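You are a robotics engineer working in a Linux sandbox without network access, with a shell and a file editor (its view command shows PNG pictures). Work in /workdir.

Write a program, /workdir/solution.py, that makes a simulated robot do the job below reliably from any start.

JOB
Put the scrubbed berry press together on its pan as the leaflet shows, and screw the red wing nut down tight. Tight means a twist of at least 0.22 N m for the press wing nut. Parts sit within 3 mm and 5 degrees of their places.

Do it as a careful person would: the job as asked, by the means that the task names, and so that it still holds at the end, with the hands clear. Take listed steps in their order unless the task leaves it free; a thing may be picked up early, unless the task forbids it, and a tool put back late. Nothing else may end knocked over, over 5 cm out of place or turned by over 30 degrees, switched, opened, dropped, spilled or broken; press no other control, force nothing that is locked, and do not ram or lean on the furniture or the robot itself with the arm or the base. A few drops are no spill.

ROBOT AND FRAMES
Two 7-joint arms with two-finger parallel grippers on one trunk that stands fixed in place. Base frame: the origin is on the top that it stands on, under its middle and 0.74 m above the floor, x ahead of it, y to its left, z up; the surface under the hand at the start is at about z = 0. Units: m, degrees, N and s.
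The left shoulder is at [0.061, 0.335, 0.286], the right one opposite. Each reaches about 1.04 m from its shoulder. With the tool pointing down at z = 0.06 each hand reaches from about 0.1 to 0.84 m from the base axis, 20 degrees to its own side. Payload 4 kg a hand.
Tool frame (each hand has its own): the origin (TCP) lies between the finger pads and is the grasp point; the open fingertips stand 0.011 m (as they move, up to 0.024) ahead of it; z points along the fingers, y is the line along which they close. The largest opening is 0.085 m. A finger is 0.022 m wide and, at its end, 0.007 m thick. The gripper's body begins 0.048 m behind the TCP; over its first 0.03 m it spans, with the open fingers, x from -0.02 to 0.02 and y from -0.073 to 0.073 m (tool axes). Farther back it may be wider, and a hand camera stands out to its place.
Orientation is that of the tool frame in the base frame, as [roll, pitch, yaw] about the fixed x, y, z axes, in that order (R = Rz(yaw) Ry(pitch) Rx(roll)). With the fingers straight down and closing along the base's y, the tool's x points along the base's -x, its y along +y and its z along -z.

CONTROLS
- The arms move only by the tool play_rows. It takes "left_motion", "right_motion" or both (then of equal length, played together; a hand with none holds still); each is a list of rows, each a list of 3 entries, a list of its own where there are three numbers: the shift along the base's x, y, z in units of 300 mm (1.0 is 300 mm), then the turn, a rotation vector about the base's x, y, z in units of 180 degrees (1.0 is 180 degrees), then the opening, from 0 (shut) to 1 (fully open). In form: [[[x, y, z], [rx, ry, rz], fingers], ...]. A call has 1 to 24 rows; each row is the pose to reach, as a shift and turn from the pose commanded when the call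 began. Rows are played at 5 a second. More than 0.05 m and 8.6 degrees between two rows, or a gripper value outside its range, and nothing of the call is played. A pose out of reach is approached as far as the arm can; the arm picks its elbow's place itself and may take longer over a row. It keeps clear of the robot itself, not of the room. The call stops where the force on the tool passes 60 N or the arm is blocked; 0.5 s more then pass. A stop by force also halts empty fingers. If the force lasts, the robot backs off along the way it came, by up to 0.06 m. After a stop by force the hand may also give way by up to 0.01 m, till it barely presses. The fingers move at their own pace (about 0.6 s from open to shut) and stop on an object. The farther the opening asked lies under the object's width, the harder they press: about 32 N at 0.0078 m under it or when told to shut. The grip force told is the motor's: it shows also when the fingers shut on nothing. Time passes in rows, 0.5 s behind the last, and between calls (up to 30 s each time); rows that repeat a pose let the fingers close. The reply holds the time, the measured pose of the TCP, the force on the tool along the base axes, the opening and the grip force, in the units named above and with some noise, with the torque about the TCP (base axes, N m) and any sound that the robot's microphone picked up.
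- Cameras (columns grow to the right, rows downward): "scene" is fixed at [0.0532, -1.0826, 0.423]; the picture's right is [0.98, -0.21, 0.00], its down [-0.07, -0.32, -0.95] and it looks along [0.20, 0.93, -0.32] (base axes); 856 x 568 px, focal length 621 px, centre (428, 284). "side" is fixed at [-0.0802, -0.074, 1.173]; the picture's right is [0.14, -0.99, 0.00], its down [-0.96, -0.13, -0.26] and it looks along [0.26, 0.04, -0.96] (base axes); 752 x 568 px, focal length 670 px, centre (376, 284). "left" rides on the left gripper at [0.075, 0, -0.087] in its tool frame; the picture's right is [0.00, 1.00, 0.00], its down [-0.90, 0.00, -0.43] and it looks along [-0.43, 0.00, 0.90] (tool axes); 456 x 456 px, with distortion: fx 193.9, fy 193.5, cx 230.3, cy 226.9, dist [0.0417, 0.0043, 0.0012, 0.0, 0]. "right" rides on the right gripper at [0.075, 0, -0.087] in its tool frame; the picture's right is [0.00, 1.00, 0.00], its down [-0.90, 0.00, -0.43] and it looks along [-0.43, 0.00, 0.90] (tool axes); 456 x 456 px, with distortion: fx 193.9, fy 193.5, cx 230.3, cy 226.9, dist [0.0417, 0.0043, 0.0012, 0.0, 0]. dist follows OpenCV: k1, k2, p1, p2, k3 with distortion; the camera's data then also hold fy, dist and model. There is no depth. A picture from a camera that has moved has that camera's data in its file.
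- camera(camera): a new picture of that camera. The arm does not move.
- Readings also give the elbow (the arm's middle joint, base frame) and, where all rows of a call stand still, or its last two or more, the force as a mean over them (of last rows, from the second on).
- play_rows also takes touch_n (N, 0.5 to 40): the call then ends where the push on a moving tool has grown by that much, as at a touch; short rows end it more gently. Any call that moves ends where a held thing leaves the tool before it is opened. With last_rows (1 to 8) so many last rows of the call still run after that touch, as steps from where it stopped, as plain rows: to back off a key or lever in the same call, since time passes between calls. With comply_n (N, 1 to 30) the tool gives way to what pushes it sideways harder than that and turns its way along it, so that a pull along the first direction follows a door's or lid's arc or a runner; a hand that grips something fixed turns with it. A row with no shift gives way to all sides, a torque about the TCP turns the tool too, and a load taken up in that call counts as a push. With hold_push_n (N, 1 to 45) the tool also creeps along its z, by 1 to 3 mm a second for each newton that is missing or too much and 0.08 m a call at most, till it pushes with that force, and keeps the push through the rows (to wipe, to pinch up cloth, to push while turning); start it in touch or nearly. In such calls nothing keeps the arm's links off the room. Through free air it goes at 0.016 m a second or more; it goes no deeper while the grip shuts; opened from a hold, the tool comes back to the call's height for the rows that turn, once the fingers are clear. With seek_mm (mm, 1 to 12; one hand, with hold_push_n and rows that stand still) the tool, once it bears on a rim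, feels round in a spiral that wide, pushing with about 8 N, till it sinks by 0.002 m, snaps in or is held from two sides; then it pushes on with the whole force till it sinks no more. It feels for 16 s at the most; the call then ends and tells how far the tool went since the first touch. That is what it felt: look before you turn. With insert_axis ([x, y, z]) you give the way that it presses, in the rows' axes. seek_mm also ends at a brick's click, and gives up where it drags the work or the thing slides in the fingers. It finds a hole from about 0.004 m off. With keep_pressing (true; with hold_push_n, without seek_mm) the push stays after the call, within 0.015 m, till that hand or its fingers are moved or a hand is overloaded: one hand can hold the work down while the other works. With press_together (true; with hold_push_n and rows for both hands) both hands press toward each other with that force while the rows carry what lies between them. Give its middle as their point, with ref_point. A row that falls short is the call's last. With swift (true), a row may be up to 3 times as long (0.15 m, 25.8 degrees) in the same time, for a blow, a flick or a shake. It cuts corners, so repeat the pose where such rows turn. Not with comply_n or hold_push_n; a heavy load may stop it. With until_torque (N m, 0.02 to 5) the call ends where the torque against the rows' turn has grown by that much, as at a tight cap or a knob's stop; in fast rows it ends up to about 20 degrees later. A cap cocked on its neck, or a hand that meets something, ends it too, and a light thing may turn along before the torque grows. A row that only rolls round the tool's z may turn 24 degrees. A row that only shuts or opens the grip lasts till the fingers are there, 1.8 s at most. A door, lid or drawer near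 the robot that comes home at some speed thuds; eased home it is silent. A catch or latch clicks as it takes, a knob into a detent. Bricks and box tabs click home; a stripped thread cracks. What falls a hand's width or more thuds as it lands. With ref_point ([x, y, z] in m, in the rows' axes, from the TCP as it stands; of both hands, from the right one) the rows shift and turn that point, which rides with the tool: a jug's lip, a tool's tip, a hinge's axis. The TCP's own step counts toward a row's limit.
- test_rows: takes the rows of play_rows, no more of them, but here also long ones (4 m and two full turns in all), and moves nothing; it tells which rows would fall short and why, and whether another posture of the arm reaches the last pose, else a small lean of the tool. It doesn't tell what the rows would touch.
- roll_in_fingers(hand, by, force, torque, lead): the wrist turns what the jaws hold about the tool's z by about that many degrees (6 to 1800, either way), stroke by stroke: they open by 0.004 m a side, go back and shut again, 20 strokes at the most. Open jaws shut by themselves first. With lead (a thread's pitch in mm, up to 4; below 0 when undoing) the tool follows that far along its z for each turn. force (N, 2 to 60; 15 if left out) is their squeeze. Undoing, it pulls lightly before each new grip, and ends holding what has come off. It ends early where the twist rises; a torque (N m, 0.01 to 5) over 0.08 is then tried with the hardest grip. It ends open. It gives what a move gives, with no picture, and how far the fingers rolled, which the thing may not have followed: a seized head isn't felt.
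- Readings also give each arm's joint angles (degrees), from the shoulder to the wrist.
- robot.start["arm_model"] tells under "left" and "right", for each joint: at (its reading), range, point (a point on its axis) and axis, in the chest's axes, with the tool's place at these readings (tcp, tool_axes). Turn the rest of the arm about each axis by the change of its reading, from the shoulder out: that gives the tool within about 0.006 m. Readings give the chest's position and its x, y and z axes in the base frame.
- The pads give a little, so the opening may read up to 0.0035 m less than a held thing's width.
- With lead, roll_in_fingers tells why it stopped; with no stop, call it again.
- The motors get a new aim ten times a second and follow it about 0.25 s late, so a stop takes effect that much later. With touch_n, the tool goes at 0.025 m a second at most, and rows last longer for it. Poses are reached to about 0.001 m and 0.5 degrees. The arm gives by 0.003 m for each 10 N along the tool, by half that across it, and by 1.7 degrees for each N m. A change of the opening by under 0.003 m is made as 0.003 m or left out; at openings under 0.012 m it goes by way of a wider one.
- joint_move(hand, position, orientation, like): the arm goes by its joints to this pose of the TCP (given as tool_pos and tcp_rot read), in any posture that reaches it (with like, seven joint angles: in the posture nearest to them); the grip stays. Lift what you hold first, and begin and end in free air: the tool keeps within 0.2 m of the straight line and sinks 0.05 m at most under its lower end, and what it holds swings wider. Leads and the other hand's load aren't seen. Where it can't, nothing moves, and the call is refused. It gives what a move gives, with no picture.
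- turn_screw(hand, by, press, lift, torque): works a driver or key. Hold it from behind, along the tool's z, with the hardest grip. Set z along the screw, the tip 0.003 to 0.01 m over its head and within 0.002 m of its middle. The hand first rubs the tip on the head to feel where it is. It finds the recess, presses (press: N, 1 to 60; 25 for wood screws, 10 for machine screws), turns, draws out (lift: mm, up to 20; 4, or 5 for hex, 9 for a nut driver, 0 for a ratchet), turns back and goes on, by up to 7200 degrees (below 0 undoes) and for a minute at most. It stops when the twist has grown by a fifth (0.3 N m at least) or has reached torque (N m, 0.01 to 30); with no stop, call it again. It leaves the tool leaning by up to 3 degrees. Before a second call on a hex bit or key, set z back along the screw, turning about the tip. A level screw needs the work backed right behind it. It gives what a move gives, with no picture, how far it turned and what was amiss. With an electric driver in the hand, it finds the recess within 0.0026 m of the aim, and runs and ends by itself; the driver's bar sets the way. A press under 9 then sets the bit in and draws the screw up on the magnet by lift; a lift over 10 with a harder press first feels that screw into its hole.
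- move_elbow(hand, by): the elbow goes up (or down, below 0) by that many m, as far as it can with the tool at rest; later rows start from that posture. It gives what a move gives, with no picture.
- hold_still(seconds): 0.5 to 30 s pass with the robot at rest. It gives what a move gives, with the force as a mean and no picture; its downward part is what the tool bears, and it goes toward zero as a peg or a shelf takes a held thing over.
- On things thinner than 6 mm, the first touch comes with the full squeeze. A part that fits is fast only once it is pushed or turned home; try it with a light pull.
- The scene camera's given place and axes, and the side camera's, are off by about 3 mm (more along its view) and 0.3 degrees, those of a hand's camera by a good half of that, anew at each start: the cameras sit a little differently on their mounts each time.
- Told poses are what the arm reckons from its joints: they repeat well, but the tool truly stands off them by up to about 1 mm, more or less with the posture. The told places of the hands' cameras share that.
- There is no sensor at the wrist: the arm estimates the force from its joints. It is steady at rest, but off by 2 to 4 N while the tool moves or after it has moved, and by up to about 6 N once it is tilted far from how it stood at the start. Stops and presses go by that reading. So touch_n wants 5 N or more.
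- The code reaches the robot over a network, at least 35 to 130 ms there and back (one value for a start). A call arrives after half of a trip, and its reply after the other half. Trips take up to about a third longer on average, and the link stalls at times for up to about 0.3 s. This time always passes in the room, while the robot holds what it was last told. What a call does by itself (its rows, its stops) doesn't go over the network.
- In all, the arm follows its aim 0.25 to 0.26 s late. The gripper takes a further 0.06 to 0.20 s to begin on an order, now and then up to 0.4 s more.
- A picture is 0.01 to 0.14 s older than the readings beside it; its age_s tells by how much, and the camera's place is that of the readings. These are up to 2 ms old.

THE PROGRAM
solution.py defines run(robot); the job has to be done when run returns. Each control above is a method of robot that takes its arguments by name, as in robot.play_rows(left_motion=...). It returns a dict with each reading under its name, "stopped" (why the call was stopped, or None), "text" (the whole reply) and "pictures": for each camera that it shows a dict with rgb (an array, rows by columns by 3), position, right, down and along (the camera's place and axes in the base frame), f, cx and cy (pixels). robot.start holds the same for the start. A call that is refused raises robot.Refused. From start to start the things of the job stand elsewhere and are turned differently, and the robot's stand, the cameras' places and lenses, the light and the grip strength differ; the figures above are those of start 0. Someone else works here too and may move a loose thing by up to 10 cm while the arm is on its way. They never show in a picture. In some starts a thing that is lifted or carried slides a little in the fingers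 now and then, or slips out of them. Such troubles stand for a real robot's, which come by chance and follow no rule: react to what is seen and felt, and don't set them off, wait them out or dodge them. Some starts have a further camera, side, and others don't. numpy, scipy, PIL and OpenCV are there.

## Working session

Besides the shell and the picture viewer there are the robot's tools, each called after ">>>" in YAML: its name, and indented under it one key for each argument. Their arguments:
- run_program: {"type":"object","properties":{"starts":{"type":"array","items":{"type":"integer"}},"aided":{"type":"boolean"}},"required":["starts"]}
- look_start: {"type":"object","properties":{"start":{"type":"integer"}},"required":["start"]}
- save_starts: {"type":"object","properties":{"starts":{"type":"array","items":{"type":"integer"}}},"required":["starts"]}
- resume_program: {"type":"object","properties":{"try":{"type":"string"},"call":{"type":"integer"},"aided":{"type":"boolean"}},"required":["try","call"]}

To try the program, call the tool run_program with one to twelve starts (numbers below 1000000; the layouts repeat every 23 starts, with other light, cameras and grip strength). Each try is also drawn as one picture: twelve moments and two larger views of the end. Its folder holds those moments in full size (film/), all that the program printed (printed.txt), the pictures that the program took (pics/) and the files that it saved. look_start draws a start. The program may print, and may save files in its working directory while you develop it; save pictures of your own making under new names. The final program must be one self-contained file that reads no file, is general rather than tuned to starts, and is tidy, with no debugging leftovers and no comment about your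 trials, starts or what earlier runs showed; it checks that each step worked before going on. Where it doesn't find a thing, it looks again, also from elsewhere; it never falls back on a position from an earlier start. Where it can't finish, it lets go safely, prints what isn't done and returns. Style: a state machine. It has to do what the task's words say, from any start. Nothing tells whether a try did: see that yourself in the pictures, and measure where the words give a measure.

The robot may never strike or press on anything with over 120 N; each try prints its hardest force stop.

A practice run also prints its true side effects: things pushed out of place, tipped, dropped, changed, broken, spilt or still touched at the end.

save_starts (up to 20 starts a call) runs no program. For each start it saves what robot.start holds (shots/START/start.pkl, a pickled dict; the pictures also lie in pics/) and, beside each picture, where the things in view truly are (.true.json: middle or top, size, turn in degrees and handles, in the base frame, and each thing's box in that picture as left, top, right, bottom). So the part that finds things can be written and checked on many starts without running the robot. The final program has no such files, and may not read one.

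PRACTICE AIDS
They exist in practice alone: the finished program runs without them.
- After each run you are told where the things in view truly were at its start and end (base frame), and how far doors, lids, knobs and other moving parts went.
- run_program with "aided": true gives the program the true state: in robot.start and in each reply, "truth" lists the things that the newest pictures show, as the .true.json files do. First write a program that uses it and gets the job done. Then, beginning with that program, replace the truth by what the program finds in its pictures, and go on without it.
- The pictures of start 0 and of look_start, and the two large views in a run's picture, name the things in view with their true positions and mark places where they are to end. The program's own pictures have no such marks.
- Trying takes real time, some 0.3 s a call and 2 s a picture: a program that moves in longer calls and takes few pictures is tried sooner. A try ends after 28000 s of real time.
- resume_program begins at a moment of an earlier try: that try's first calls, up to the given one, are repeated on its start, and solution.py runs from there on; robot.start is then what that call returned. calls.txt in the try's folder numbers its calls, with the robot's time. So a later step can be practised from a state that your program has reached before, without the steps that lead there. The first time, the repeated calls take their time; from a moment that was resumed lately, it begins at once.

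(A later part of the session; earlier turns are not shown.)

View /workdir/dev/end_039_hand.png

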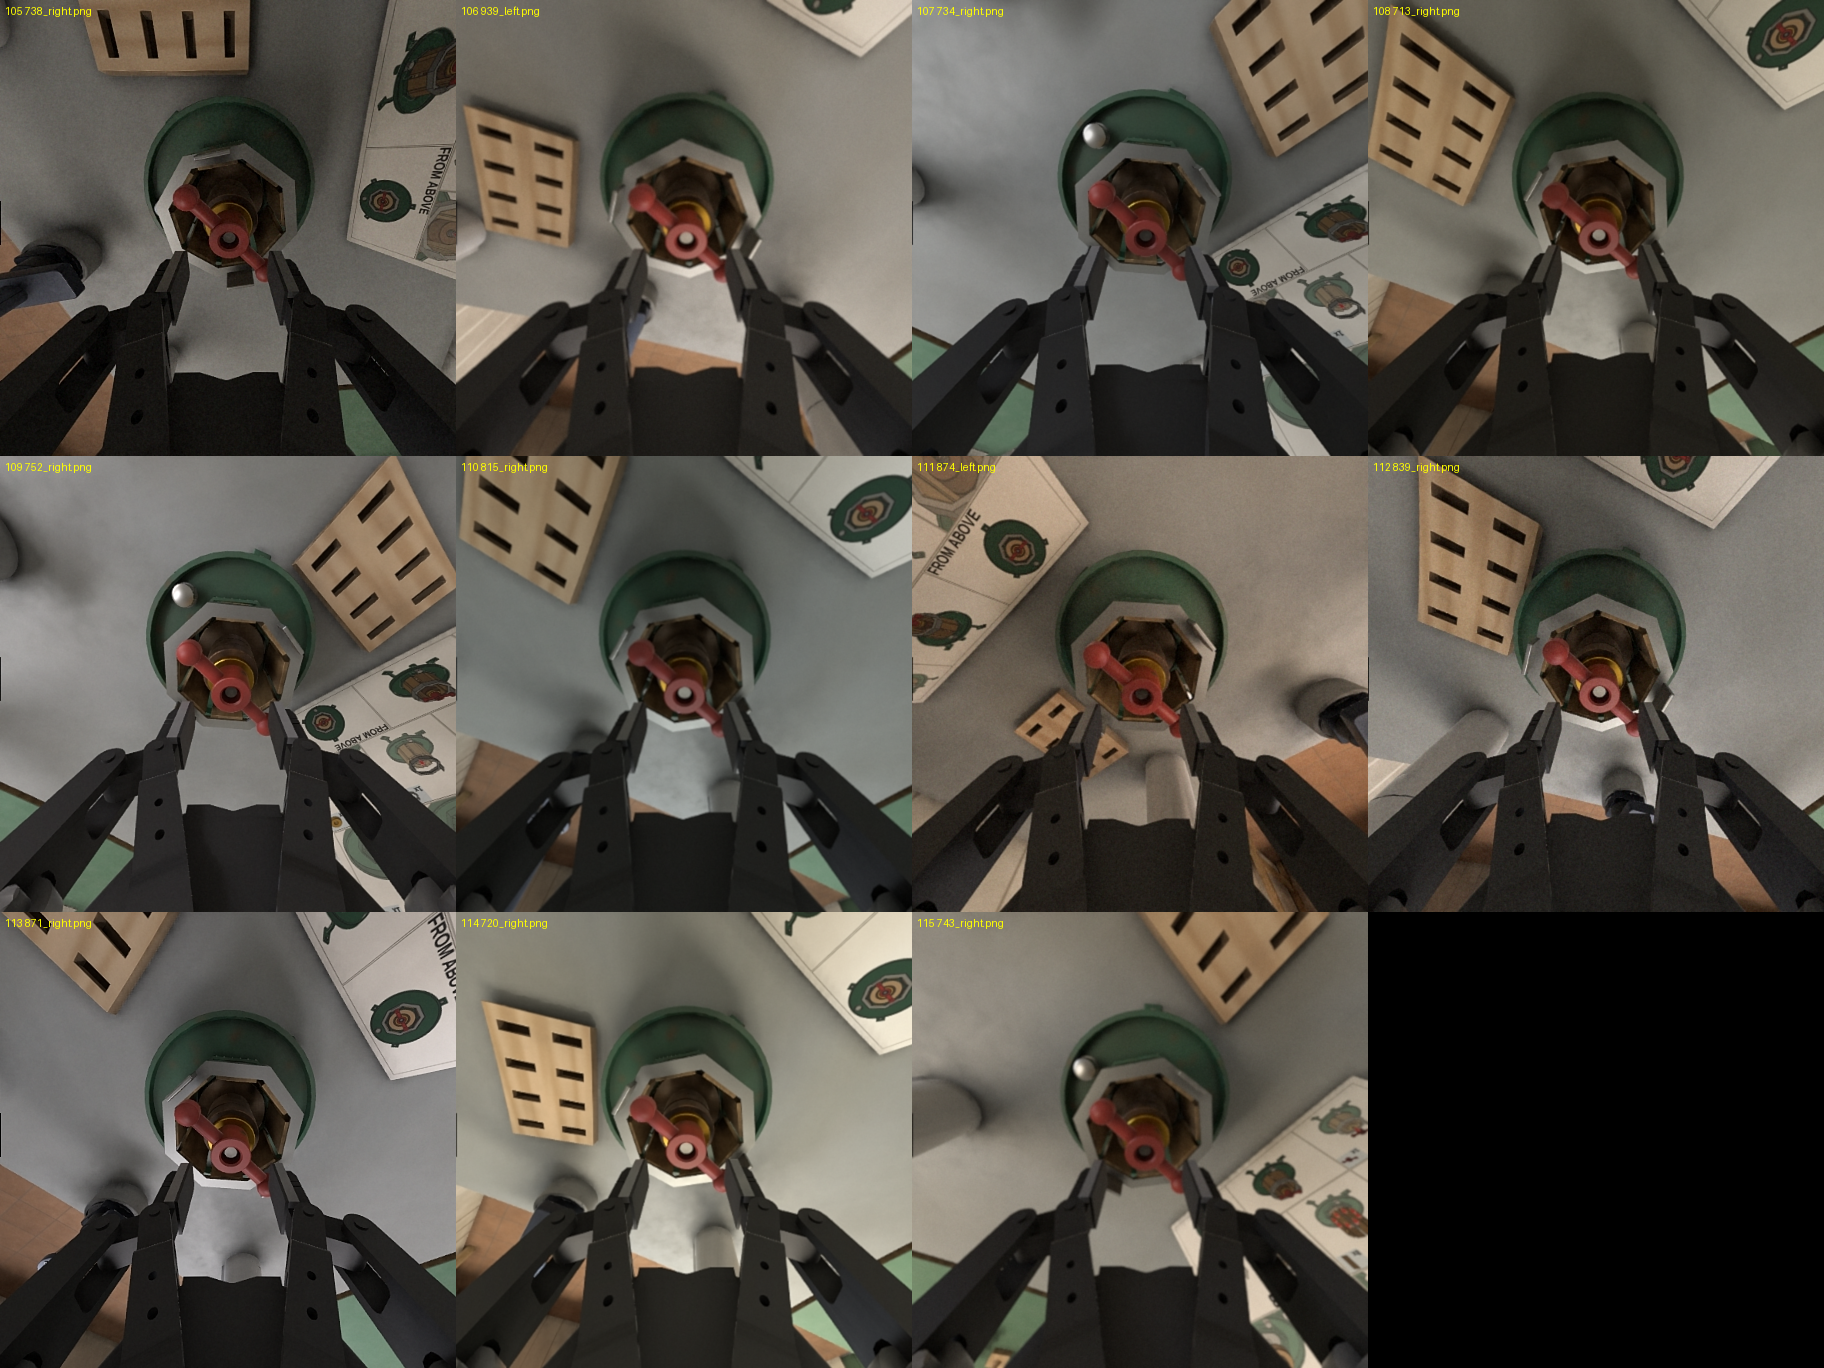

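View /workdir/runs/039_start107/film.png

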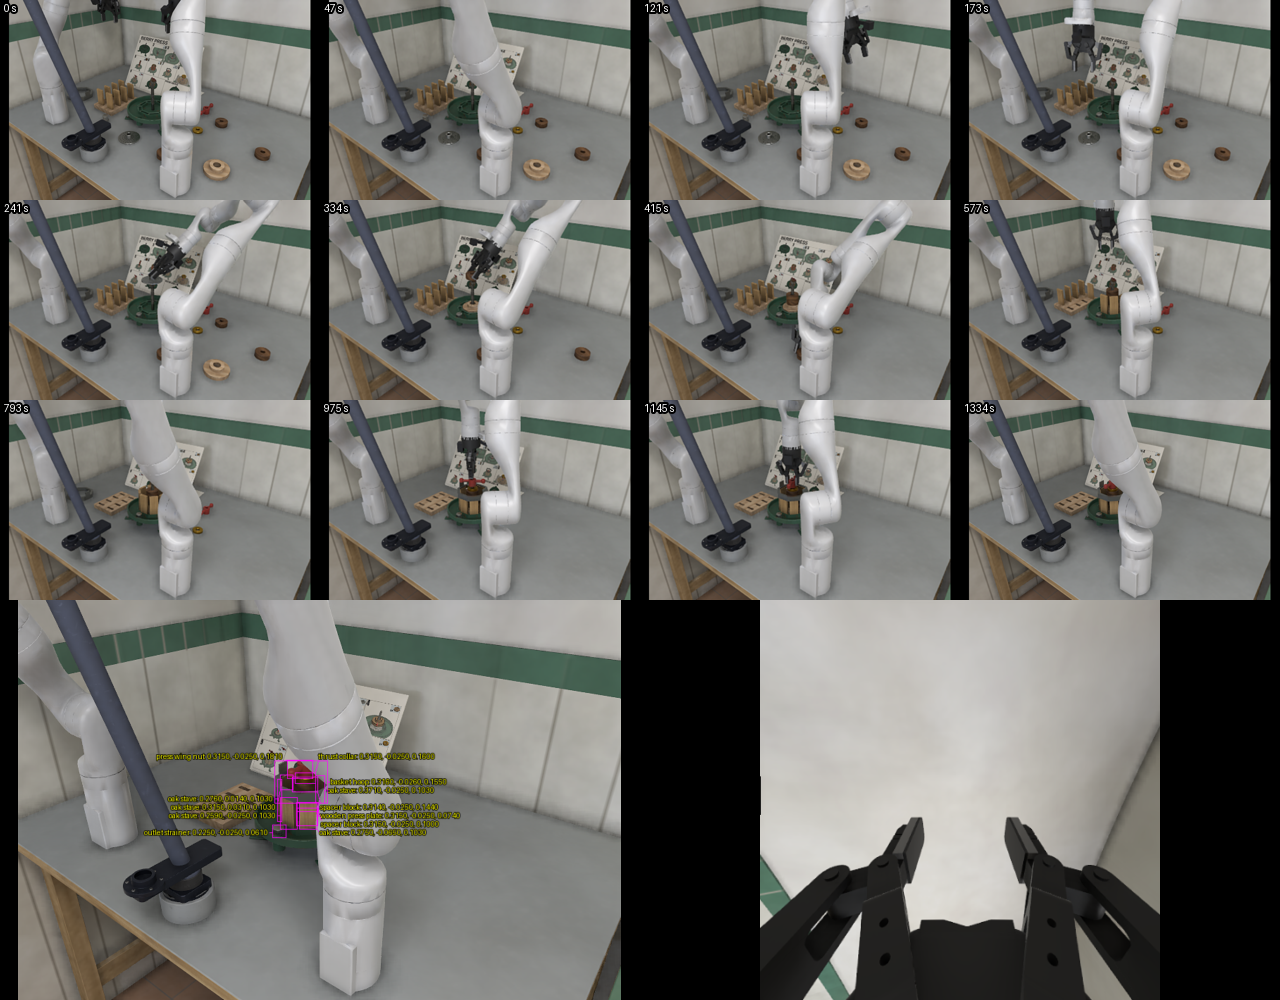

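```bash
cd /workdir && python3 - <<'E'
from PIL import Image, ImageDraw
W=456
items=[(107,'178_right'),(107,'209_right'),(107,'237_right'),(107,'252_right'),
(106,'418_right'),(106,'425_right'),(106,'496_right'),(106,'506_right'),
(106,'512_left'),(106,'519_right'),(106,'558_right'),(106,'566_right')]
im=Image.new('RGB',(4*W,3*W))
for i,(s,n) in enumerate(items):
    p=Image.open(f'runs/039_start{s}/pics/{n}.png').convert('RGB').resize((W,W))
    ImageDraw.Draw(p).text((5,5),f'{s} {n}',fill=(255,255,0))
    im.paste(p,((i%4)*W,(i//4)*W))
im.save('dev/check_039.png')
E
```

```text
(no output)
```

View /workdir/dev/check_039.png

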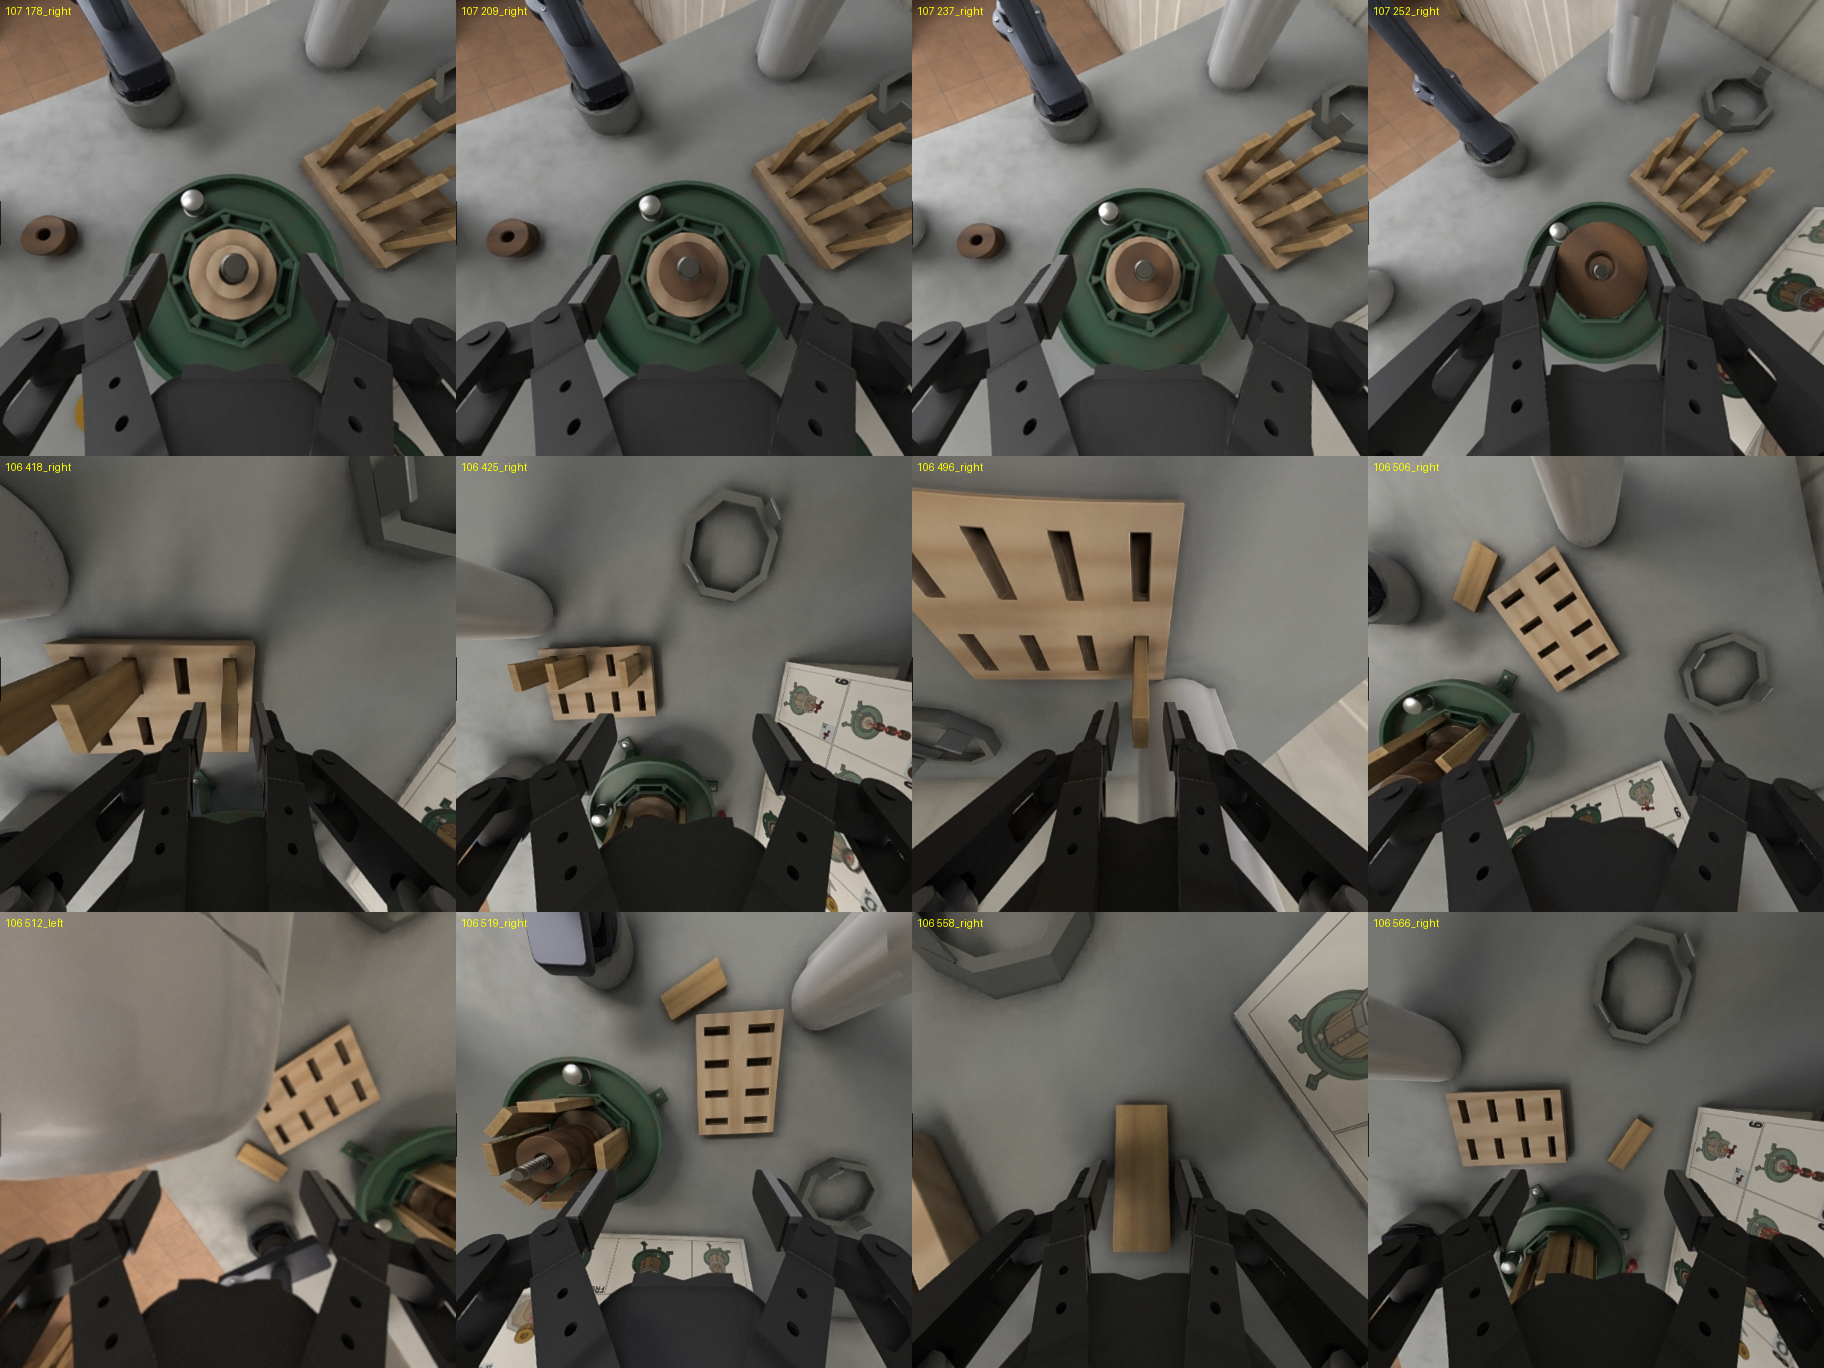

